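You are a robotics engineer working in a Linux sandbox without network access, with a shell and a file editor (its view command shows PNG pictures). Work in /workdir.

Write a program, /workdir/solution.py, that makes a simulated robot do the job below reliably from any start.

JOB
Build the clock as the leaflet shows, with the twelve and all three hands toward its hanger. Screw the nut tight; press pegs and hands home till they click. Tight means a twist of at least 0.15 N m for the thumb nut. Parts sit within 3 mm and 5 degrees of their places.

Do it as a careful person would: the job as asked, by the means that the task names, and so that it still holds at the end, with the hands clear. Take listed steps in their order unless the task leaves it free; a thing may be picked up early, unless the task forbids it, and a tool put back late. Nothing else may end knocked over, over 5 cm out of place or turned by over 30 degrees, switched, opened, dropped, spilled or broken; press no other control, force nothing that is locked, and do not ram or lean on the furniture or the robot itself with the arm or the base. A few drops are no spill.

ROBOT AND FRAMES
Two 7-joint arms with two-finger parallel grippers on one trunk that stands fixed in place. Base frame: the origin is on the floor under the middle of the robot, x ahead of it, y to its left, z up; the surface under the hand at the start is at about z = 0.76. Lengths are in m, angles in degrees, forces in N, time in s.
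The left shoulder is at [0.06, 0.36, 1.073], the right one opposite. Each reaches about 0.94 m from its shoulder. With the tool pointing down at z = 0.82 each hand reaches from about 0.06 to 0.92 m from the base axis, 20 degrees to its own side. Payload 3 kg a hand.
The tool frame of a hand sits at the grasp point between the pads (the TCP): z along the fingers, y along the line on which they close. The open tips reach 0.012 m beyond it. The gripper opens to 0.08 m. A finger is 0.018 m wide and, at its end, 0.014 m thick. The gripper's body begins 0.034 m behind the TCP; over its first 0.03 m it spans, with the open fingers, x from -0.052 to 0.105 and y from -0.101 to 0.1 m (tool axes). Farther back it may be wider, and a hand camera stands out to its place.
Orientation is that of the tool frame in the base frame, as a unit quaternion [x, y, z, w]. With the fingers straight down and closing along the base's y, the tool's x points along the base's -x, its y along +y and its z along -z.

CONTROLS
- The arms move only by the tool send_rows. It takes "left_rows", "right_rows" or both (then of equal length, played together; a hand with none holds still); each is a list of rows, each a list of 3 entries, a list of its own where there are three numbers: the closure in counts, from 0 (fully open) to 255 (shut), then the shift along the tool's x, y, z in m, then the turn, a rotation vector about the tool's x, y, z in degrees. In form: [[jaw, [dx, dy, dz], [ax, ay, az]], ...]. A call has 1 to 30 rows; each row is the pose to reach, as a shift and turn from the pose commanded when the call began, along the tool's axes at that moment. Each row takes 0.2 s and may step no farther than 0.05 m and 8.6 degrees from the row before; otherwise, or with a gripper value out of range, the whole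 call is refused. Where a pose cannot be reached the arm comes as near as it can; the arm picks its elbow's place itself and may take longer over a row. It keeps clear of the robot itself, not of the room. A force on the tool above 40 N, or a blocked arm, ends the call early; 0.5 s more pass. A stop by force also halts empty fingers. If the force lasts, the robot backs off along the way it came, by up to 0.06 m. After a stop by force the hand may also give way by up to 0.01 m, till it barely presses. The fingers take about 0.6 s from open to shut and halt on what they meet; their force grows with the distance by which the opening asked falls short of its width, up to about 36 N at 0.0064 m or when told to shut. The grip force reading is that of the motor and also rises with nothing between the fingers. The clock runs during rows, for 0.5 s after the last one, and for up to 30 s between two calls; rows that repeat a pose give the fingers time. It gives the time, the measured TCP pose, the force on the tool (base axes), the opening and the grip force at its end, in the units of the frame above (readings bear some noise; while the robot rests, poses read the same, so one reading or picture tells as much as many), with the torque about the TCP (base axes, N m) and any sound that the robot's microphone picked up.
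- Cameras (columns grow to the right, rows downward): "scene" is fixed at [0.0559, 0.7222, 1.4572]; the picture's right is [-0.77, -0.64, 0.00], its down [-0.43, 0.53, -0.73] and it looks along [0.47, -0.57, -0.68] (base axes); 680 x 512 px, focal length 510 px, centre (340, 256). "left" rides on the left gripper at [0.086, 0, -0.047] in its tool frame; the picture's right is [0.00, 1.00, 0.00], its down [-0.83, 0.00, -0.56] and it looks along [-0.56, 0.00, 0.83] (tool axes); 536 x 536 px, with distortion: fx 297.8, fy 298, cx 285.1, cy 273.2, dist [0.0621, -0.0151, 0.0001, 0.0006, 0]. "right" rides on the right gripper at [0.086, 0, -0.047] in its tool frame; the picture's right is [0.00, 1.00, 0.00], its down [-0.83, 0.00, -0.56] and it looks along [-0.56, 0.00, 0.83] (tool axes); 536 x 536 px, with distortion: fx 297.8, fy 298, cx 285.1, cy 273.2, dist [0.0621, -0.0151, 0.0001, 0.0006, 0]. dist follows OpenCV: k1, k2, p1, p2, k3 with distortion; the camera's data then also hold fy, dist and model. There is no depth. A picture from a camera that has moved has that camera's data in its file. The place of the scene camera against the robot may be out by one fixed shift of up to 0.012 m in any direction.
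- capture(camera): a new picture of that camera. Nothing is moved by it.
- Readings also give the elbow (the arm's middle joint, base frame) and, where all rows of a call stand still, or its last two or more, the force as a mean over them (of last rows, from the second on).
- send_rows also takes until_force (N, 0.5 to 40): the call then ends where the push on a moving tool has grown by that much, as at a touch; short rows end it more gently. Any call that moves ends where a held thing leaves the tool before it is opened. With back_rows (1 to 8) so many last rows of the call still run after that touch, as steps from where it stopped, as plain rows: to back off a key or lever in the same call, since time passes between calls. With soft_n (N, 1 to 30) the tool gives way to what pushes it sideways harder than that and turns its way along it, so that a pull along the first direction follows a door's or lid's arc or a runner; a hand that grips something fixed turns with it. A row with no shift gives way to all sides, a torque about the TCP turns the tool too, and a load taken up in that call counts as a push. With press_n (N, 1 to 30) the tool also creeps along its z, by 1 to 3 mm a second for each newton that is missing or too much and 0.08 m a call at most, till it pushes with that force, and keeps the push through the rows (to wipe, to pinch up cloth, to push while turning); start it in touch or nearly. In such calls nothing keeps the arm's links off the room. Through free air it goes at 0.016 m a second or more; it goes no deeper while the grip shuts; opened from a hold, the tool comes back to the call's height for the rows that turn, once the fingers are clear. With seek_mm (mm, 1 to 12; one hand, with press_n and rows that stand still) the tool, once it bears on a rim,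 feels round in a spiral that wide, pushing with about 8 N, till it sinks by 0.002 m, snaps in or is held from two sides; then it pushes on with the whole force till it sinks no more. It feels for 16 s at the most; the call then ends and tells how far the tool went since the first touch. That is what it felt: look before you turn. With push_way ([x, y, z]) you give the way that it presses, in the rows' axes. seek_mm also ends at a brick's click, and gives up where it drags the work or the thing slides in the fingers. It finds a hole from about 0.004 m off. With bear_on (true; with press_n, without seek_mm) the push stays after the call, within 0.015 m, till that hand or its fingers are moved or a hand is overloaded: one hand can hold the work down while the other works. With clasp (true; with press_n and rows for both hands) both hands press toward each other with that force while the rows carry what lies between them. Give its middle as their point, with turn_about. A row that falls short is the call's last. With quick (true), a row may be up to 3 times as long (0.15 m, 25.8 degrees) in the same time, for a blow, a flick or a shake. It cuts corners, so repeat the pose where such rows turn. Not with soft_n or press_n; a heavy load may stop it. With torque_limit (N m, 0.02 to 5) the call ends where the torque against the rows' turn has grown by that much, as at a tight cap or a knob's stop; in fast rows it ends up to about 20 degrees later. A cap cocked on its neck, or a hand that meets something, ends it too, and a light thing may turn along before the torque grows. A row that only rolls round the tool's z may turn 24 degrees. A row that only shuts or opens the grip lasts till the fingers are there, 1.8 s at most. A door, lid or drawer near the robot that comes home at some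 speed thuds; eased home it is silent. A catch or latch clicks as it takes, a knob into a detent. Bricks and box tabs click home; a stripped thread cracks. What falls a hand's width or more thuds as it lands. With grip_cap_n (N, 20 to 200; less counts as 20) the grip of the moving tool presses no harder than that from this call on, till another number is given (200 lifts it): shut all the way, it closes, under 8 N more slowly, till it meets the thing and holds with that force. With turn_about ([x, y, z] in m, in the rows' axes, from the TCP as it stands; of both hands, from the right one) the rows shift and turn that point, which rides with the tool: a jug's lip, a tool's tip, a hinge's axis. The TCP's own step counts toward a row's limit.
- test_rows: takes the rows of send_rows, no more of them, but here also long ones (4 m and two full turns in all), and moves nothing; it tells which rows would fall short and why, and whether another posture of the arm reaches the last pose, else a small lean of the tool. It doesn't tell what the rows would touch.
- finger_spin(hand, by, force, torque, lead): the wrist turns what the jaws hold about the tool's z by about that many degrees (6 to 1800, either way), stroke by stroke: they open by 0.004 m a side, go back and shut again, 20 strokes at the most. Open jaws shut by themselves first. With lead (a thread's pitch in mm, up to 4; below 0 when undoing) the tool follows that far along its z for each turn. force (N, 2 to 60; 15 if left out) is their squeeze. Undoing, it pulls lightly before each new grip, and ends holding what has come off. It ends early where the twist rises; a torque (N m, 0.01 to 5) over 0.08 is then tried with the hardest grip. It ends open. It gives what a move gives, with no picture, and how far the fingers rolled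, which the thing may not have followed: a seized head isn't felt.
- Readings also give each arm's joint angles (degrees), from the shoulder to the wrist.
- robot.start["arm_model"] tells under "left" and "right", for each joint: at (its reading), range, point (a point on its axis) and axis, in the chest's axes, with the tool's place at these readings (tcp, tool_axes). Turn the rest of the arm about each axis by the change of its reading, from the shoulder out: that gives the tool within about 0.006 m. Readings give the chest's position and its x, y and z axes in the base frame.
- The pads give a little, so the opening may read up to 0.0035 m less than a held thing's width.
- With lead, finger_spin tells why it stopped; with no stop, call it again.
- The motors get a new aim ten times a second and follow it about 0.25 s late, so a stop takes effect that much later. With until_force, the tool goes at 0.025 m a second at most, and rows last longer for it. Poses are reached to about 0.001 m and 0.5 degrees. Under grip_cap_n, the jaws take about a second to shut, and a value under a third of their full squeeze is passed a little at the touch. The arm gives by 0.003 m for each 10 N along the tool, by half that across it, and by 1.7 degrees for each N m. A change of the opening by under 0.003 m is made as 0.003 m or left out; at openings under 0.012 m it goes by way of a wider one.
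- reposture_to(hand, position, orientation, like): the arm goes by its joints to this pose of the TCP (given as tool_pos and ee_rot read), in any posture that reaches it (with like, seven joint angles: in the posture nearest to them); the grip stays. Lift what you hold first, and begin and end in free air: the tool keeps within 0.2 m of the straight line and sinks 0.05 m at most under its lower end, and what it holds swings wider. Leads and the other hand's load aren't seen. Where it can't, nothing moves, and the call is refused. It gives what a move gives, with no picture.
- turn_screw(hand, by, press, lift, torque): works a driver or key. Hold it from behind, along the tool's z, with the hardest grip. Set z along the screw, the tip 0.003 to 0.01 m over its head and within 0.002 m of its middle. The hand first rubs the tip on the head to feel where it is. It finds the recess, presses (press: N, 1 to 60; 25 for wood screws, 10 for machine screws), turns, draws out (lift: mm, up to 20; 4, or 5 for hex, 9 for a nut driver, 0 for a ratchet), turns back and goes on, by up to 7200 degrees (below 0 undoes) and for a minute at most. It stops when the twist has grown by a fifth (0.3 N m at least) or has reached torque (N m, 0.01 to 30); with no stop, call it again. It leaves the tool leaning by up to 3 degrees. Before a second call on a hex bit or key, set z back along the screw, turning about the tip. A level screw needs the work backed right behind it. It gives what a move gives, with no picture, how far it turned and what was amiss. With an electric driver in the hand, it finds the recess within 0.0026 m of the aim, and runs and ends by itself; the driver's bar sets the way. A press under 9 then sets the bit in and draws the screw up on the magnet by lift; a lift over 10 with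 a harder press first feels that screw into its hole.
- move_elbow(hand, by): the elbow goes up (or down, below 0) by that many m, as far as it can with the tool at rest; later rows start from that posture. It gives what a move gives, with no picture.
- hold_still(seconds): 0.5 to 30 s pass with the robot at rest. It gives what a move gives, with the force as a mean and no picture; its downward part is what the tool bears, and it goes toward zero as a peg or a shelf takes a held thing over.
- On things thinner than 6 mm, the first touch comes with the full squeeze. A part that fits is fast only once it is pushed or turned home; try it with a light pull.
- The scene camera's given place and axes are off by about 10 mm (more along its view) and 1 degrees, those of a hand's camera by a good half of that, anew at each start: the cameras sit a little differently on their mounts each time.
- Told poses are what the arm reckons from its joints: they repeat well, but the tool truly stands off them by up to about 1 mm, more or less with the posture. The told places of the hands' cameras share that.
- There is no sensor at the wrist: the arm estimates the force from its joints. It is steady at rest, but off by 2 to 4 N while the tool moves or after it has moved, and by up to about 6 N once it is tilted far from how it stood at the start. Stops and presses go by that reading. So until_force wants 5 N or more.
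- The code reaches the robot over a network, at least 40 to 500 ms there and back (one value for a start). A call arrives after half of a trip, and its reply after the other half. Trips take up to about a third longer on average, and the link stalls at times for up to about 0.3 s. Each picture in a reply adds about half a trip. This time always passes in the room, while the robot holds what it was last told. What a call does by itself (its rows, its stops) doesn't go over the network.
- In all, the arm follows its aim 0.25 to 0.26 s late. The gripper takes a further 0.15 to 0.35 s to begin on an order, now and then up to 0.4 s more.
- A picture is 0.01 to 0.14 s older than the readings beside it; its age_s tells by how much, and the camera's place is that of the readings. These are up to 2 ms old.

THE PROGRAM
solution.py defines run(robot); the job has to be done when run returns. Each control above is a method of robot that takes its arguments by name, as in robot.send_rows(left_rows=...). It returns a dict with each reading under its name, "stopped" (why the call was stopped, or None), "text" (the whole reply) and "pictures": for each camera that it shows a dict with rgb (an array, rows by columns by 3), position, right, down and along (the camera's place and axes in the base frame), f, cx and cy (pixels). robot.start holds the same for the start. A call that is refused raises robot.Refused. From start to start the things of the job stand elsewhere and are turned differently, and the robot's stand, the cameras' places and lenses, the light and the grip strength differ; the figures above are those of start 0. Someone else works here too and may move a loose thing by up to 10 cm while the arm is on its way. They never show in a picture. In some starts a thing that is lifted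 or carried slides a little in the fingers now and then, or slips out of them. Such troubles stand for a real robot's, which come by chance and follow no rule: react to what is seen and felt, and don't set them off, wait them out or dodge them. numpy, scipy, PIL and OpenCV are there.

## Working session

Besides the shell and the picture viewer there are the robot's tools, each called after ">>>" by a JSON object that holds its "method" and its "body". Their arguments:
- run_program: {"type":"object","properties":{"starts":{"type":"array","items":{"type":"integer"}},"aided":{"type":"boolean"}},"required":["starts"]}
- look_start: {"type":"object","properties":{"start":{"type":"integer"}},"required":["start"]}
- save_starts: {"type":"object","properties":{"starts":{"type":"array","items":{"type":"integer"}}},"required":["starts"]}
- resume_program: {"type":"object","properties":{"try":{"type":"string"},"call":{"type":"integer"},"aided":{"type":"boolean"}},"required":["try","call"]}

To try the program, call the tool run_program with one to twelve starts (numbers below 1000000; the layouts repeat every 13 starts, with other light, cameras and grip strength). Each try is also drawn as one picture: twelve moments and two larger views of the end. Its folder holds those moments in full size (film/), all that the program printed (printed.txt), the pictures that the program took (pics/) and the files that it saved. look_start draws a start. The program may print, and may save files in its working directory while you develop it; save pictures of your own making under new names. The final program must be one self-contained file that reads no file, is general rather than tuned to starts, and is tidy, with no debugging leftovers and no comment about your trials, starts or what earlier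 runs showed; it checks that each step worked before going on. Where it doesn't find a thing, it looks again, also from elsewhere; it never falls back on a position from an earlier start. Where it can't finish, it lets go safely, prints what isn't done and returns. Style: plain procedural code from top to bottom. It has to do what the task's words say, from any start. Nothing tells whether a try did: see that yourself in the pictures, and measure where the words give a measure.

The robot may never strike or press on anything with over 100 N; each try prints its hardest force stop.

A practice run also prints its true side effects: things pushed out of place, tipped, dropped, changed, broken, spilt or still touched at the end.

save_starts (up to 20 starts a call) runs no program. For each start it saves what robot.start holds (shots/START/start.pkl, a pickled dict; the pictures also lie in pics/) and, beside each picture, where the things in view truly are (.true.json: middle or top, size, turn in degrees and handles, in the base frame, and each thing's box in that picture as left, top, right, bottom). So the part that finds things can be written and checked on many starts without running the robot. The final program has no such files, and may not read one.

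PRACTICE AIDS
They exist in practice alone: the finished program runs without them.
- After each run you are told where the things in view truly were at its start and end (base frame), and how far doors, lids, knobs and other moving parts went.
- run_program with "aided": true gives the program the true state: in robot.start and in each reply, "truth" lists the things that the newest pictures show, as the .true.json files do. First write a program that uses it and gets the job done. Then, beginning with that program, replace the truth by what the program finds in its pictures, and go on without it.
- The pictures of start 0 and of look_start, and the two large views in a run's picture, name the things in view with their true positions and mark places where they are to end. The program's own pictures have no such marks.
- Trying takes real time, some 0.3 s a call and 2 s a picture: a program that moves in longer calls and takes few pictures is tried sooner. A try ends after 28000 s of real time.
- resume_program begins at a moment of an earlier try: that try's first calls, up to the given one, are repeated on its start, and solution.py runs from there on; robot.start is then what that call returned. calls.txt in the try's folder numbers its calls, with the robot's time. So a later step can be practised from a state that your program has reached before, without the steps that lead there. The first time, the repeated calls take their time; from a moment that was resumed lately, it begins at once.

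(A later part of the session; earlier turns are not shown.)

>>> {"method": "run_program", "body": {"starts": [1,9,12,10], "aided": true}}

```text
start 1: the program ran to its end; ended at 1433 s after 651 calls; force stops 0; side effects: none; picture: runs/028_start1/film.png
truly, at the start (base frame, m): rubber washer middle [0.645, -0.27, 0.779], turned -90.0 degrees; clock dial middle [0.59, 0.488, 0.778], turned -120.0 degrees; brass washer middle [0.585, -0.27, 0.779], turned -90.0 degrees; thumb nut middle [0.551, -0.198, 0.773], turned 178.0 degrees; gold hour peg middle [0.406, 0.155, 0.767], turned 138.0 degrees; gold hour peg middle [0.746, 0.073, 0.776], turned 64.0 degrees; red hour peg middle [0.658, -0.025, 0.776], turned 118.0 degrees; gold hour peg middle [0.423, -0.057, 0.776], turned -115.0 degrees; gold hour peg middle [0.716, -0.25, 0.776], turned 128.0 degrees; red hour peg middle [0.724, -0.205, 0.776], turned 179.0 degrees; gold hour peg middle [0.558, -0.127, 0.776], turned 151.0 degrees; gold hour peg middle [0.427, 0.087, 0.776], turned 70.0 degrees; red hour peg middle [0.779, -0.101, 0.767], turned -39.0 degrees; gold hour peg middle [0.582, -0.341, 0.767], turned 20.0 degrees; gold hour peg middle [0.63, -0.059, 0.781], turned -90.0 degrees; red hour peg middle [0.764, -0.323, 0.767], turned -14.0 degrees
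truly, at the end (base frame, m): clock dial middle [0.571, 0.1, 0.807], turned -136.0 degrees; thumb nut middle [0.571, 0.1, 0.822], turned -95.0 degrees; gold hour peg middle [0.406, 0.155, 0.767], turned 138.0 degrees; gold hour peg middle [0.747, 0.073, 0.776], turned 56.0 degrees; red hour peg middle [0.658, -0.025, 0.776], turned 118.0 degrees; gold hour peg middle [0.423, -0.057, 0.776], turned -115.0 degrees; gold hour peg middle [0.716, -0.25, 0.776], turned 128.0 degrees; red hour peg middle [0.724, -0.205, 0.776], turned 179.0 degrees; gold hour peg middle [0.558, -0.127, 0.776], turned 151.0 degrees; gold hour peg middle [0.427, 0.087, 0.776], turned 70.0 degrees; red hour peg middle [0.779, -0.101, 0.767], turned -39.0 degrees; gold hour peg middle [0.582, -0.341, 0.767], turned 20.0 degrees; gold hour peg middle [0.63, -0.059, 0.781], turned -90.0 degrees; red hour peg middle [0.764, -0.323, 0.767], turned -14.0 degrees; hour hand middle [0.592, 0.104, 0.832], turned -80.0 degrees; minute hand middle [0.708, 0.0, 0.771], turned 38.0 degrees
Setback: the nut is not where it was.
Setback: the nut did not come tight.
Setback: the hour hand does not click home toward the hanger.
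Setback: the hour hand does not click home toward the hanger.
Setback: the hour hand does not click home toward the hanger.
Setback: the hour hand does not click home toward the hanger.

start 9: the program ran to its end; ended at 1897 s after 421 calls; force stops 1, the hardest at 40 N; side effects: clock case is still touched; picture: runs/028_start9/film.png
truly, at the start (base frame, m): rubber washer middle [0.645, -0.27, 0.779], turned -90.0 degrees; clock dial middle [0.625, 0.335, 0.778], turned 50.0 degrees; brass washer middle [0.585, -0.27, 0.779], turned -90.0 degrees; thumb nut middle [0.488, -0.294, 0.773], turned 88.0 degrees; gold hour peg middle [0.434, 0.151, 0.776], turned 90.0 degrees; gold hour peg middle [0.736, 0.105, 0.776], turned -67.0 degrees; red hour peg middle [0.548, -0.151, 0.776], turned -130.0 degrees; gold hour peg middle [0.586, -0.147, 0.781], turned -90.0 degrees; gold hour peg middle [0.714, -0.193, 0.776], turned -85.0 degrees; red hour peg middle [0.705, -0.281, 0.776], turned 18.0 degrees; gold hour peg middle [0.47, -0.15, 0.776], turned 168.0 degrees; gold hour peg middle [0.406, 0.078, 0.767], turned 75.0 degrees; red hour peg middle [0.769, -0.13, 0.767], turned -126.0 degrees; gold hour peg middle [0.569, -0.233, 0.776], turned -178.0 degrees; gold hour peg middle [0.657, -0.029, 0.776], turned -91.0 degrees; red hour peg middle [0.785, -0.063, 0.767], turned 105.0 degrees
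truly, at the end (base frame, m): clock dial middle [0.421, -0.361, 1.026], turned -178.0 degrees; brass washer middle [0.421, -0.361, 1.036], turned 61.0 degrees; thumb nut middle [0.421, -0.361, 1.042], turned 58.0 degrees; gold hour peg middle [0.43, 0.152, 0.776], turned 167.0 degrees; gold hour peg middle [0.733, 0.103, 0.776], turned -150.0 degrees; red hour peg middle [0.544, -0.149, 0.776], turned 158.0 degrees; gold hour peg middle [0.586, -0.147, 0.781], turned -90.0 degrees; gold hour peg middle [0.711, -0.194, 0.776], turned -167.0 degrees; red hour peg middle [0.704, -0.277, 0.776], turned 101.0 degrees; gold hour peg middle [0.471, -0.147, 0.776], turned 82.0 degrees; gold hour peg middle [0.406, 0.078, 0.767], turned 75.0 degrees; red hour peg middle [0.769, -0.13, 0.767], turned -126.0 degrees; gold hour peg middle [0.569, -0.229, 0.776], turned 98.0 degrees; gold hour peg middle [0.653, -0.029, 0.776], turned -172.0 degrees; red hour peg middle [0.785, -0.063, 0.767], turned 105.0 degrees; hour hand middle [0.505, -0.061, 0.773], turned 180.0 degrees
Setback: the nut slipped out of the fingers.
Setback: the nut slipped out of the fingers.
Setback: the nut slipped out of the fingers.
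Setback: the nut slipped out of the fingers.

start 12: the program ran to its end; ended at 1265 s after 625 calls; force stops 0; side effects: none; picture: runs/028_start12/film.png
truly, at the start (base frame, m): rubber washer middle [0.545, -0.37, 0.779], turned -90.0 degrees; clock dial middle [0.552, 0.344, 0.778], turned -79.0 degrees; brass washer middle [0.485, -0.37, 0.779], turned -90.0 degrees; thumb nut middle [0.594, -0.343, 0.773], turned 160.0 degrees; gold hour peg middle [0.486, -0.159, 0.781], turned -90.0 degrees; gold hour peg middle [0.606, -0.191, 0.776], turned -8.0 degrees; red hour peg middle [0.346, 0.032, 0.776], turned 125.0 degrees; gold hour peg middle [0.486, -0.247, 0.781], turned -90.0 degrees; gold hour peg middle [0.514, -0.463, 0.767], turned -178.0 degrees; red hour peg middle [0.379, -0.36, 0.776], turned 111.0 degrees; gold hour peg middle [0.328, -0.283, 0.776], turned 93.0 degrees; gold hour peg middle [0.486, -0.203, 0.781], turned -90.0 degrees; red hour peg middle [0.703, -0.193, 0.767], turned 112.0 degrees; gold hour peg middle [0.622, -0.413, 0.776], turned 80.0 degrees; gold hour peg middle [0.53, -0.159, 0.781], turned -90.0 degrees; red hour peg middle [0.635, -0.105, 0.776], turned 12.0 degrees
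truly, at the end (base frame, m): clock dial middle [0.47, 0.0, 0.807], turned -115.0 degrees; thumb nut middle [0.469, 0.0, 0.822], turned 119.0 degrees; gold hour peg middle [0.486, -0.159, 0.781], turned -90.0 degrees; gold hour peg middle [0.606, -0.191, 0.776], turned -8.0 degrees; red hour peg middle [0.346, 0.032, 0.776], turned 125.0 degrees; gold hour peg middle [0.486, -0.247, 0.781], turned -90.0 degrees; gold hour peg middle [0.514, -0.463, 0.767], turned -178.0 degrees; red hour peg middle [0.379, -0.36, 0.776], turned 111.0 degrees; gold hour peg middle [0.328, -0.283, 0.776], turned 93.0 degrees; gold hour peg middle [0.486, -0.203, 0.781], turned -90.0 degrees; red hour peg middle [0.703, -0.193, 0.767], turned 112.0 degrees; gold hour peg middle [0.623, -0.413, 0.776], turned 80.0 degrees; gold hour peg middle [0.53, -0.159, 0.781], turned -90.0 degrees; red hour peg middle [0.635, -0.106, 0.776], turned 12.0 degrees; hour hand middle [0.49, 0.005, 0.832], turned -78.0 degrees; minute hand middle [0.598, -0.048, 0.771], turned 158.0 degrees
Setback: the second hand slipped out of the fingers.
Setback: the nut did not come tight.
Setback: the hour hand does not click home toward the hanger.
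Setback: the hour hand does not click home toward the hanger.
Setback: the hour hand does not click home toward the hanger.
Setback: the hour hand does not click home toward the hanger.

start 10: the program ran to its end; ended at 1802 s after 1001 calls; force stops 0; side effects: none; picture: runs/028_start10/film.png
truly, at the start (base frame, m): rubber washer middle [0.595, -0.32, 0.779], turned -90.0 degrees; clock dial middle [0.575, 0.285, 0.778], turned 50.0 degrees; brass washer middle [0.535, -0.32, 0.779], turned -90.0 degrees; thumb nut middle [0.48, -0.28, 0.773], turned -75.0 degrees; gold hour peg middle [0.536, -0.109, 0.781], turned -90.0 degrees; gold hour peg middle [0.715, -0.202, 0.767], turned 22.0 degrees; red hour peg middle [0.58, -0.153, 0.781], turned -90.0 degrees; gold hour peg middle [0.383, -0.279, 0.776], turned -29.0 degrees; gold hour peg middle [0.534, -0.28, 0.776], turned 87.0 degrees; red hour peg middle [0.664, -0.239, 0.776], turned 21.0 degrees; gold hour peg middle [0.58, -0.197, 0.781], turned -90.0 degrees; gold hour peg middle [0.359, -0.064, 0.767], turned -114.0 degrees; red hour peg middle [0.674, 0.024, 0.776], turned 134.0 degrees; gold hour peg middle [0.581, -0.39, 0.769], turned -93.0 degrees; gold hour peg middle [0.58, -0.109, 0.781], turned -90.0 degrees; red hour peg middle [0.739, -0.252, 0.767], turned 86.0 degrees
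truly, at the end (base frame, m): clock dial middle [0.519, 0.049, 0.807], turned -93.0 degrees; thumb nut middle [0.519, 0.049, 0.823], turned 116.0 degrees; gold hour peg middle [0.536, -0.109, 0.781], turned -90.0 degrees; gold hour peg middle [0.715, -0.202, 0.767], turned 22.0 degrees; red hour peg middle [0.58, -0.153, 0.781], turned -90.0 degrees; gold hour peg middle [0.381, -0.282, 0.776], turned -121.0 degrees; gold hour peg middle [0.531, -0.279, 0.776], turned 166.0 degrees; red hour peg middle [0.662, -0.235, 0.776], turned 108.0 degrees; gold hour peg middle [0.58, -0.197, 0.781], turned -90.0 degrees; red hour peg middle [0.671, 0.022, 0.776], turned -143.0 degrees; gold hour peg middle [0.581, -0.39, 0.769], turned -93.0 degrees; gold hour peg middle [0.58, -0.109, 0.781], turned -90.0 degrees; red hour peg middle [0.739, -0.252, 0.767], turned 86.0 degrees; hour hand middle [0.541, 0.05, 0.832], turned -87.0 degrees; minute hand middle [0.555, 0.043, 0.842], turned -100.0 degrees; second hand middle [0.506, 0.156, 0.794], turned -34.0 degrees
Setback: the second hand slipped out of the fingers.
Setback: the nut did not come tight.
Setback: the hour hand does not click home toward the hanger.
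Setback: the hour hand does not click home toward the hanger.
Setback: the hour hand does not click home toward the hanger.
Setback: the minute hand does not come to lie the right way up.
Setback: the minute hand does not come to lie the right way up.
Setback: the minute hand does not click home toward the hanger.
Setback: the minute hand does not click home toward the hanger.
```

```bash
cd /workdir; ls; ls runs | tail -20; wc -l dev/src/*.py; cat dev/lg.sh; cat dev/build.sh; cat dev/x5.py
```

```text
__pycache__
dev
pics
runs
shots
solution.py
start0
022_start11
022_start4
023_start2
023_start5
023_start6
023_start9
024_start12
024_start2
024_start5
024_start6
025_start5
026_start12
027_start1
027_start12
027_start6
027_start7
028_start1
028_start10
028_start12
028_start9
  215 dev/src/a_base.py
  143 dev/src/b_camera.py
  138 dev/src/c_shapes.py
  296 dev/src/d_room.py
  386 dev/src/e_find.py
  417 dev/src/f_grip.py
  454 dev/src/g_steps.py
 2049 total
#!/bin/bash
# lg.sh run from_call to_call [width] [exclude-regex]
awk -v a=$2 -v b=$3 '/^\[[0-9]+ /{n=substr($1,2)+0; if(n>=a&&n<=b)print}' /workdir/runs/$1/log.txt | sed -E 's/^\[([0-9]+) [0-9]+s [0-9]+w\]/\1/; s/ [0-9.]+c / /; s/ +/ /g; s/, /,/g; s/; the commanded pose now.*//; s/stopped in row ([0-9]+) \([a-z]+ hand\): the force on the tool changed by as much as was asked/TOUCH r\1/; s/send_rows //; s/.until_force.: /uf/' | grep -Ev "${5:-^$}" | cut -c1-${4:-150}
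#!/bin/bash
# build.sh [extra.py]  -> debug build;  build.sh final -> final build
cd /workdir
if [ "$1" = final ]; then cat dev/src/*.py > solution.py; else cat dev/src/*.py dev/debug.py $1 > solution.py; fi
python -m pyflakes solution.py 2>/dev/null; python -m py_compile solution.py && wc -l solution.py

def spoil(name,again):
    if again: return
    part=next_candidate(name); g=approach(part,board['shaft'])
    g['at']=part['at']-g['axes']@[0,0,HALF_GRIP]
    pick_up(part,g); put_down(hand_over(g['arm']))
def mend(name,again):
    put_down(fetch(name,board['shaft']))
_lo=lower_onto_shaft
def lower_onto_shaft(arm,h):
    off={'dial':7,'hour hand':12,'minute hand':-7,'second hand':8}.get(arms[arm]['load']['kind'],0)
    keep=board['hanger']; board['hanger']=turn(Z,off)@keep
    try: _lo(arm,h)
    finally: board['hanger']=keep
def _run(robot):
    start_up(robot)
    attempt(take_stock,None)
    for s in ((spoil,'minute hand'),(spoil,'second hand'),(spoil,'nut'),(fit_washer,'rubber washer'),(fit_dial,'dial'),(fit_washer,'brass washer'),(screw_nut,'nut'),*((press_hand,n) for n in POINTERS)):
        if not attempt(*s): break
    attempt(draw_back,None)
ATTEMPTS=4
```

```bash
cd /workdir; cat dev/src/a_base.py dev/src/d_room.py
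```

```text
"""Build the wall clock of the leaflet with two arms and their hand cameras.

Lengths are in metres, angles in degrees and forces in newtons. A pose is a position ("at") and
a rotation matrix ("axes") in the base frame. The board frame has its origin on the work mat,
under the middle of the peg tray.
"""
import cv2
import numpy as np
from numpy.linalg import norm
from scipy import ndimage
from scipy.optimize import least_squares
from scipy.spatial.transform import Rotation

X, Y, Z = np.eye(3)
ARMS = ('right', 'left')
OTHER = {'left': 'right', 'right': 'left'}
SIDE = {'left': 1, 'right': -1}

FINGER_TIP = 0.012      # how far the tips reach beyond the TCP
FULL_OPENING = 0.08
TOUCH = 7               # force that ends a guarded move

robot_state = {}        # the robot, its newest readings and its arm model
arms = {}               # for each arm: commanded pose, jaw, camera calibration, load
board = {}              # the board frame and what is known of the clock
parts = []              # the loose parts as they were last seen


class Setback(Exception):
    """A step went wrong in a way that another attempt may put right."""


# ---------------------------------------------------------------- geometry

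def unit(vector):
    return vector / norm(vector)


def turn(axis, degrees):
    return cv2.Rodrigues(np.radians(degrees) * np.asarray(axis, float))[0]


def rotation_vector(axes):
    return Rotation.from_matrix(axes).as_rotvec(degrees=True)


def attitude(yaw, pitch=0, roll=0):
    """Tool axes. All zero: fingers down, camera toward the robot. Pitch lifts the camera."""
    return turn(Z, yaw) @ np.diag([-1., 1., -1.]) @ turn(Y, pitch) @ turn(X, roll)


def align(start, end):
    """The least rotation that takes one direction into another."""
    axis = np.cross(start, end)
    if norm(axis) < 1e-9:
        return np.eye(3) if start @ end > 0 else turn(X, 180)
    return turn(unit(axis), angle_between(start, end))


def angle_between(first, second):
    return np.degrees(np.arccos(np.clip(unit(first) @ unit(second), -1, 1)))


def heading(vector):
    return np.degrees(np.arctan2(vector[1], vector[0]))


def wrap(degrees, period=360):
    return (degrees + period / 2) % period - period / 2


def level(vector):
    return vector * [1, 1, 0]


def at_height(point, height):
    """The point straight above or below, so high over the mat."""
    return np.array([point[0], point[1], board['at'][2] + height])


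def from_board(x, y, z):
    return board['at'] + board['axes'] @ [x, y, z]


def to_board(points):
    return (points - board['at']) @ board['axes']


def grid_points(xs, ys, zs):
    return np.stack(np.meshgrid(xs, ys, zs), -1).reshape(-1, 3)


# ---------------------------------------------------------------- readings and kinematics

def call(control, **arguments):
    robot = robot_state['robot']
    try:
        reply = getattr(robot, control)(**arguments)
    except robot.Refused as refusal:
        raise Setback(f'{control} was refused: {refusal}') from None
    robot_state['readings'].update(reply)
    robot_state['clicks'] += any(word in line for line in reply.get('text', '').splitlines()
                                 if line.startswith('heard') for word in ('snap', 'click'))
    return reply


def reading(arm, name):
    return np.array(robot_state['readings'][f'{arm}_{name}'])


def tool_pose(arm):
    return reading(arm, 'tool_pos'), Rotation.from_quat(reading(arm, 'ee_rot')).as_matrix()


def forward(arm, joints):
    """The tool pose for these joint angles, with a point on each joint's axis and that axis."""
    model = robot_state['model'][arm]
    rotation, shift = robot_state['chest_axes'], robot_state['chest_at']
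    points, axes = [], []
    for point, axis, rest, angle in zip(model['point'], model['axis'], model['at'], joints):
        points.append(rotation @ point + shift)
        axes.append(rotation @ axis)
        step = turn(axes[-1], angle - rest)
        rotation, shift = step @ rotation, step @ (shift - points[-1]) + points[-1]
    tool_axes = rotation @ np.transpose(model['tool_axes'])
    return rotation @ model['tcp'] + shift, tool_axes, np.array(points), np.array(axes)


def refine_joints(arm, joints, at, axes):
    """Joint angles near the given ones that reach the pose, the third joint held; or None."""
    joints = np.array(joints, float)
    free = [0, 1, 3, 4, 5, 6]
    for _ in range(25):
        tool_at, tool_axes, points, joint_axes = forward(arm, joints)
        error = np.r_[at - tool_at, 0.3 * cv2.Rodrigues(axes @ tool_axes.T)[0].ravel()]
        if np.abs(error).max() < 3e-4:
            return joints
        slopes = np.r_[np.cross(joint_axes, tool_at - points).T, 0.3 * joint_axes.T][:, free]
        step = np.degrees(np.linalg.solve(slopes.T @ slopes + 1e-4 * np.eye(6), slopes.T @ error))
        joints[free] += step * min(1, 20 / np.abs(step).max())
    return None


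def within_range(arm, joints, spare=4):
    low, high = np.transpose(robot_state['model'][arm]['range'])
    return joints is not None and bool(np.all((joints > low + spare) & (joints < high - spare)))


def solve_joints(arm, at, axes, swing=0):
    """The elbow-up posture for a pose, with the third joint at `swing`; None if out of reach."""
    shoulder = forward(arm, robot_state['model'][arm]['at'])[2][0]
    bearing = heading(at - shoulder)
    lean = rotation_vector(align(-Z, axes[:, 2]))
    upright = align(axes[:, 2], -Z) @ axes
    roll = -SIDE[arm] * (bearing - heading(-upright[:, 0]))
    joints = np.array([-SIDE[arm] * bearing, 20, 0, 130, 0, 30, wrap(roll + 45) - 45])
    easy = shoulder + 0.5 * unit(level(at - shoulder)) + (at[2] - shoulder[2]) * Z
    for share in np.linspace(0, 1, 3 + int(norm(lean) / 25)):
        joints[2] = swing * share
        joints = refine_joints(arm, joints, easy + share * (at - easy), turn(lean, share) @ upright)
        if joints is None:
            return None
    joints[6] = wrap(joints[6] + 45) - 45
    return joints if within_range(arm, joints) else None


# ---------------------------------------------------------------- short moves

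def jaw_count(opening):
    return int(round(255 * (1 - opening / FULL_OPENING)))


def adopt_pose(arm):
    """Take the measured pose for the commanded one, as after a stop or a press."""
    arms[arm]['at'], arms[arm]['axes'] = tool_pose(arm)


def move(arm, at, axes=None, opening=None, step=0.04, **limits):
    """Move the tool in a straight line. Returns the robot's reply."""
    state = arms[arm]
    if opening is not None:
        state['jaw'] = jaw_count(opening)
    if axes is not None:
        state['aim'] = axes
    shift = state['axes'].T @ (at - state['at'])
    spin = rotation_vector(state['axes'].T @ state['aim'])
    count = int(np.clip(np.ceil(max(norm(shift) / step, norm(spin) / 8)), 1, 30))
    rows = [[state['jaw'], (shift * k / count).tolist(), (spin * k / count).tolist()]
            for k in range(1, count + 1)]
    reply = call('send_rows', **{f'{arm}_rows': rows}, **limits)
    adopt_pose(arm)
    if not reply['stopped'] and norm(state['at'] - at) < 0.003:
        state['at'], state['axes'] = at, state['aim']
    return reply


def stand(arm, count=1, **limits):
    """Send rows that keep the pose, for the fingers or for a press."""
    rows = [[arms[arm]['jaw'], [0, 0, 0], [0, 0, 0]]] * count
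    reply = call('send_rows', **{f'{arm}_rows': rows}, **limits)
    if reply['stopped'] or 'press_n' in limits:
        adopt_pose(arm)
    return reply


def set_opening(arm, opening):
    """Open or shut the fingers. Returns the gap that they then have."""
    arms[arm]['jaw'] = jaw_count(opening)
    stand(arm)
    return float(reading(arm, 'finger_gap'))


def back_off(arm, distance):
    """Draw the tool back along its own axis."""
    return move(arm, arms[arm]['at'] - distance * arms[arm]['aim'][:, 2])


# ---------------------------------------------------------------- what stands in the way

TABLE_HEIGHT = 0.76
# Heights over the mat, and outlines in the board frame as (x, y, half length, half width, radius).
TABLE_TOP, TRAY_TOP, POST_TOP, CASE_RIM, DIAL_FACE = -0.009, 0.010, 0.009, 0.029, 0.037
HANGER_TOP, MOVEMENT_TOP, DIAL_HUB_TOP, THREAD_TOP, SHAFT_TOP = 0.026, 0.026, 0.047, 0.059, 0.083
TABLE_EDGE, TABLE_END, MAT_EDGE = -0.228, -0.388, -0.21
TABLE = (TABLE_EDGE + 1, TABLE_END + 1, 1, 1, 0)
MAT = (MAT_EDGE + 0.165, 0.225, 0.165, 0.42, 0)
TRAY = (0, 0, 0.0625, 0.085, 0)
POSTS = ((0.015, -0.145), (-0.045, -0.145))
WALL = (0, -1.43, 2, 1, 0)
SHELF = (0.77, 0, 0.5, 2, 0)        # the back of the table, where tall things stand
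DIAL_RADIUS, HOLE_RING = 0.095, 0.072
TRAY_HOLES = grid_points([-0.044, 0, 0.044], [-0.066, -0.022, 0.022, 0.066], [0])
DIAL_HOLES = np.array([turn(Z, -30 * hour) @ X * HOLE_RING for hour in range(12)])


def post(point, radius, top, margin):
    """An upright cylinder round a point, as a solid: outline, top and the room to leave it."""
    return (*to_board(point)[:2], 0, 0, radius, top, margin)


def height_of(point):
    return to_board(point)[..., 2]


def supports():
    """The solids on which a part can lie."""
    solids = [(*TABLE, TABLE_TOP, 0.0008), (*MAT, 0, 0.0008), (*TRAY, TRAY_TOP, 0.0012)]
    if 'face' in board:
        solids.append(post(board['face'], DIAL_RADIUS, DIAL_FACE, 0.0008))
    for part in parts:
        if part['kind'] == 'dial':
            solids.append(post(part['at'], DIAL_RADIUS, height_of(part['at']) - 0.005, 0.0012))
    return solids


def part_solids(part, with_body=True):
    kind, at, axes = KINDS[part['kind']], part['at'], part['axes']
    upright = abs(axes[2, 2]) > 0.8
    solids = []
    if with_body:
        radius = kind['width'] / 2 + (0 if upright else 0.0015)
        top = height_of(at) + (kind['height'] if upright else kind['width']) / 2
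        solids.append(post(at, radius, top, 0.001))
        if 'peg' in part['kind']:
            stem = at - 0.0105 * axes[:, 2]
            solids.append(post(stem, 0.004, height_of(stem) + 0.003, 0.001))
    if part['kind'] in POINTERS:
        for distance in np.arange(0.012, reach_of(kind['shape']), 0.007):
            spot = at + axes @ [distance, 0, 0.0005 - kind['height'] / 2]
            solids.append(post(spot, 0.004, height_of(spot) + (0.0005 if upright else 0.004), 0.0008))
    return solids


def obstacles(target=None):
    """All solids on the board but for the body of the part that is to be gripped."""
    shaft = board['shaft']
    solids = supports() + [(*spot, 0, 0, 0.006, POST_TOP + 0.008, 0.001) for spot in POSTS]
    solids += [post(shaft, 0.092, CASE_RIM, 0.003), post(shaft, 0.012, SHAFT_TOP, 0.005)]
    x, y, _ = to_board(shaft)
    for dx, dy in ((0.1, 0), (-0.1, 0), (0, 0.1), (0, -0.1)):       # the chocks round the case
        solids.append((x + dx, y + dy, 0.007 if dx else 0.03, 0.007 if dy else 0.03, 0, HANGER_TOP, 0.003))
    solids.append(post(shaft + 0.113 * board['hanger'], 0.019, HANGER_TOP, 0.002))
    if 'face' in board:
        solids.append(post(shaft, 0.021, THREAD_TOP, 0.002))
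        solids += [post(hole_at(hour), 0.007, DIAL_FACE + 0.012, 0.0015) for hour in board['pegs']]
    for part in parts:
        solids += part_solids(part, part is not target)
    return np.array(solids)


def hole_at(hour):
    return board['face'] + turn(Z, board['twelve']) @ DIAL_HOLES[hour % 12]


def outline_distance(local, solids):
    """For each point of the board frame and each solid, the level distance from its outline."""
    solids = np.asarray(solids)
    beyond = np.abs(local[..., None, :2] - solids[:, :2]) - solids[:, 2:4]
    return norm(np.maximum(beyond, 0), axis=-1) + np.minimum(beyond.max(-1), 0) - solids[:, 4]


def clearances(points, solids):
    """For each solid, the room that is left between it and the nearest of the points."""
    local = to_board(points)
    gaps = np.maximum(outline_distance(local, solids), local[:, 2:] - solids[:, 5])
    return gaps.min(0) - solids[:, 6]


def room_to_furniture(points, radii=0):
    """The least distance from the wall, the back of the table and the leaflet's sloping stand."""
    local = to_board(points)
    x, y, z = local.T
    wall, shelf = outline_distance(local, [WALL, SHELF]).T
    leaflet = np.max([0.085 - y, 0.81 * (0.15 - x) + 0.58 * (z - TABLE_TOP), z - 0.27], axis=0)
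    return np.min(np.min([wall - 0.02, np.maximum(shelf, z - 0.3), leaflet], axis=0) - radii)


def ground_height(point):
    solids = np.array(supports())
    under = outline_distance(to_board(point), solids) < 0
    return solids[under, 5].max(initial=TABLE_TOP)


def rays_to_height(eye, points, height):
    """Where the lines of sight through these points come down to a height over the mat."""
    drop = np.maximum(height_of(eye) - height_of(points), 1e-6)
    return eye + (points - eye) * ((height_of(eye) - height) / drop)[..., None]


def hidden(eye, points, centre, colour):
    """Which lines of sight tell nothing about a part at `centre`."""
    screens = [post(board['shaft'], 0.093, CASE_RIM, 0)] + supports()[2:]
    blocked = np.zeros(points.shape[:-1], bool)
    for solid in screens:
        if solid[5] > height_of(centre) and outline_distance(to_board(centre), [solid])[0] > -0.003:
            on_top = to_board(rays_to_height(eye, points, solid[5]))
            blocked |= outline_distance(on_top, [solid])[..., 0] < 0
    if colour == 'black':
        blocked |= outline_distance(to_board(rays_to_height(eye, points, TABLE_TOP)), [TABLE])[..., 0] > 0.002
    return blocked


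def gripper_points(opening):
    """Points all over the gripper, in the tool frame."""
    inner = opening / 2
    finger = np.r_[grid_points(np.linspace(-0.009, 0.009, 5), inner + np.linspace(0, 0.014, 4), [0.012]),
                   grid_points([-0.009, 0, 0.009], [inner, inner + 0.015], [0.004, -0.004]),
                   grid_points([-0.011, 0, 0.011], [inner + 0.012, inner + 0.022], [-0.016]),
                   grid_points([-0.012, 0, 0.012], [inner + 0.03], [-0.028])]
    return np.r_[finger, finger * [1, -1, 1],
                 grid_points(np.linspace(-0.032, 0.032, 5), np.linspace(-0.101, 0.101, 13), [-0.034]),
                 grid_points([-0.032, 0.032], [-0.101, 0.101], [-0.09]),
                 grid_points([-0.052], np.linspace(-0.04, 0.04, 5), [-0.06, -0.095]),
                 grid_points([0.07, 0.088, 0.105], [-0.016, 0, 0.016], [-0.03])]


def carried_points(arm):
    """Points on the gripper as it stands and on its load, in the tool frame."""
    points = gripper_points(max(float(reading(arm, 'finger_gap')), 0.02))
    load = arms[arm]['load']
    if load:
        outline = np.concatenate(KINDS[load['kind']]['shape'])
        points = np.r_[points, outline @ load['axes'].T + load['at']]
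    return points


def arm_balls(arm, joints):
    """Middles and radii of balls that fill the arm from the shoulder to the fingers."""
    at, axes, points, _ = forward(arm, joints)
    flange = at - 0.2 * axes[:, 2]
    links = np.r_[np.linspace(points[0], points[2], 4), np.linspace(points[3], points[4], 6), [flange]]
    hand = np.array([[0, 0, -0.13], [0, -0.065, -0.07], [0, 0, -0.07], [0, 0.065, -0.07],
                     [0.086, 0, -0.047], [0, 0, -0.01]])
    return (np.r_[links, hand @ axes.T + at],
            np.r_[[0.08] * 6, [0.07] * 5, 0.055, 0.045, 0.05, 0.045, 0.025, 0.03])


def room_for_links(arm, joints):
    middles, radii = arm_balls(arm, joints)
    return room_to_furniture(middles[:12], radii[:12]) if 'at' in board else 1


def room_between(arm, joints, other_joints):
    (mine, my_radii), (its, its_radii) = arm_balls(arm, joints), arm_balls(OTHER[arm], other_joints)
    return np.min(norm(mine[:, None] - its, axis=2) - my_radii[:, None] - its_radii)


# ---------------------------------------------------------------- long moves

def posture_for(arm, at, axes, swings=(0, -25, 25)):
    """A posture for the pose that keeps the arm's links off the furniture, or None."""
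    for swing in swings:
        joints = solve_joints(arm, at, axes, swing)
        if joints is not None and room_for_links(arm, joints) > 0:
            return joints
    return None


def joint_path(stops):
    path = [stops[0]]
    for start, end in zip(stops, stops[1:]):
        path += list(np.linspace(start, end, 3 + int(np.abs(end - start).max() / 5))[1:])
    return path


def keeps_room(rooms, wanted):
    """Whether a path has the wanted room all along, or about as much as its ends have."""
    return min(rooms) > min(wanted, rooms[0] - 0.002, rooms[-1] - 0.002)


def clear_of_things(arm, path):
    points = carried_points(arm)
    solids = obstacles() if 'at' in board else None
    rooms = []
    for joints in path:
        at, axes, _, _ = forward(arm, joints)
        placed = points @ axes.T + at
        if solids is None:
            rooms.append(placed[:, 2].min() - 0.95)
        else:
            rooms.append(min(clearances(placed, solids).min(), room_to_furniture(placed),
                             room_for_links(arm, joints)))
    return keeps_room(rooms, 0.018)


def clear_of_arm(arm, path, other_joints, wanted=0.05):
    rooms = [room_between(arm, joints, other_joints) for joints in path]
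    return min(rooms) > min(wanted, rooms[0] - 0.002)


def routes(arm, goal):
    """Lists of postures that lead to the goal clear of all things, the shortest first."""
    start = reading(arm, 'joint angles')

    def raised(joints, rise):
        at, axes, _, _ = forward(arm, joints)
        inward = -0.4 * rise * unit(level(at - forward(arm, joints)[2][0])) * (joints[3] < 100)
        return refine_joints(arm, joints, at + rise * Z + inward, axes)

    options = [[]]
    for rise in (0.05, 0.12, 0.25):
        above_start, above_goal = raised(start, rise), raised(goal, rise)
        options += [[above_goal], [above_start], [above_start, above_goal]]
    for stops in options:
        if all(within_range(arm, stop, 1) for stop in stops):
            path = joint_path([start, *stops, goal])
            if clear_of_things(arm, path):
                yield [*stops, goal], path


def check_load(arm, reply):
    """Raise a setback if the part has left the fingers."""
    load = arms[arm]['load']
    if load and ('left the tool' in (reply['stopped'] or '')
                 or reading(arm, 'finger_gap') < min(load['width'] - 0.0035, 0.7 * load['width'])):
        arms[arm]['load'] = None
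        raise Setback(f'the {load["kind"]} slipped out of the fingers')


def follow(arm, stops):
    """Go from posture to posture. A way that the robot refuses is tried in shorter pieces."""
    for joints in stops:
        at, axes, _, _ = forward(arm, joints)
        try:
            reply = call('reposture_to', hand=arm, position=at.tolist(), like=joints.tolist(),
                         orientation=Rotation.from_matrix(axes).as_quat().tolist())
        except Setback:
            start = reading(arm, 'joint angles')
            if np.abs(joints - start).max() > 12:
                follow(arm, [(start + joints) / 2, joints])
                continue
            reply = move(arm, at, axes, step=0.02)
        adopt_pose(arm)
        arms[arm]['aim'] = arms[arm]['axes']
        check_load(arm, reply)
        if reply['stopped'] or norm(arms[arm]['at'] - at) > 0.01:
            raise Setback(f'the {arm} arm did not get where it was sent')


def rest_postures(arm):
    spots = ([0.42, 0.36, 1.06], [0.42, 0.39, 1.22], [0.36, 0.39, 1.42])
    return [solve_joints(arm, spot * np.array([1, SIDE[arm], 1]), attitude(0)) for spot in spots]


def step_aside(arm, goal):
    """Move an arm to a resting posture, if there is a way past the other one."""
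    for stops, path in routes(arm, goal):
        if clear_of_arm(arm, path, reading(OTHER[arm], 'joint angles')):
            follow(arm, stops)
            return True
    return False


def travel(arm, joints, axes, company=False):
    """Go through free air to a posture. The other arm makes room, unless its company is wanted."""
    other = OTHER[arm]
    for stops, path in routes(arm, joints):
        if clear_of_arm(arm, path, reading(other, 'joint angles'), 0.01 if company else 0.05) or any(
                clear_of_arm(arm, path, rest) and step_aside(other, rest)
                for rest in ([] if company else rest_postures(other))):
            follow(arm, stops)
            arms[arm]['aim'] = axes
            return
    raise Setback(f'there is no free way for the {arm} arm')


def carry(arm, at, **limits):
    """A straight move that must end with the load still in the fingers."""
    reply = move(arm, at, **limits)
    check_load(arm, reply)
    return reply
```

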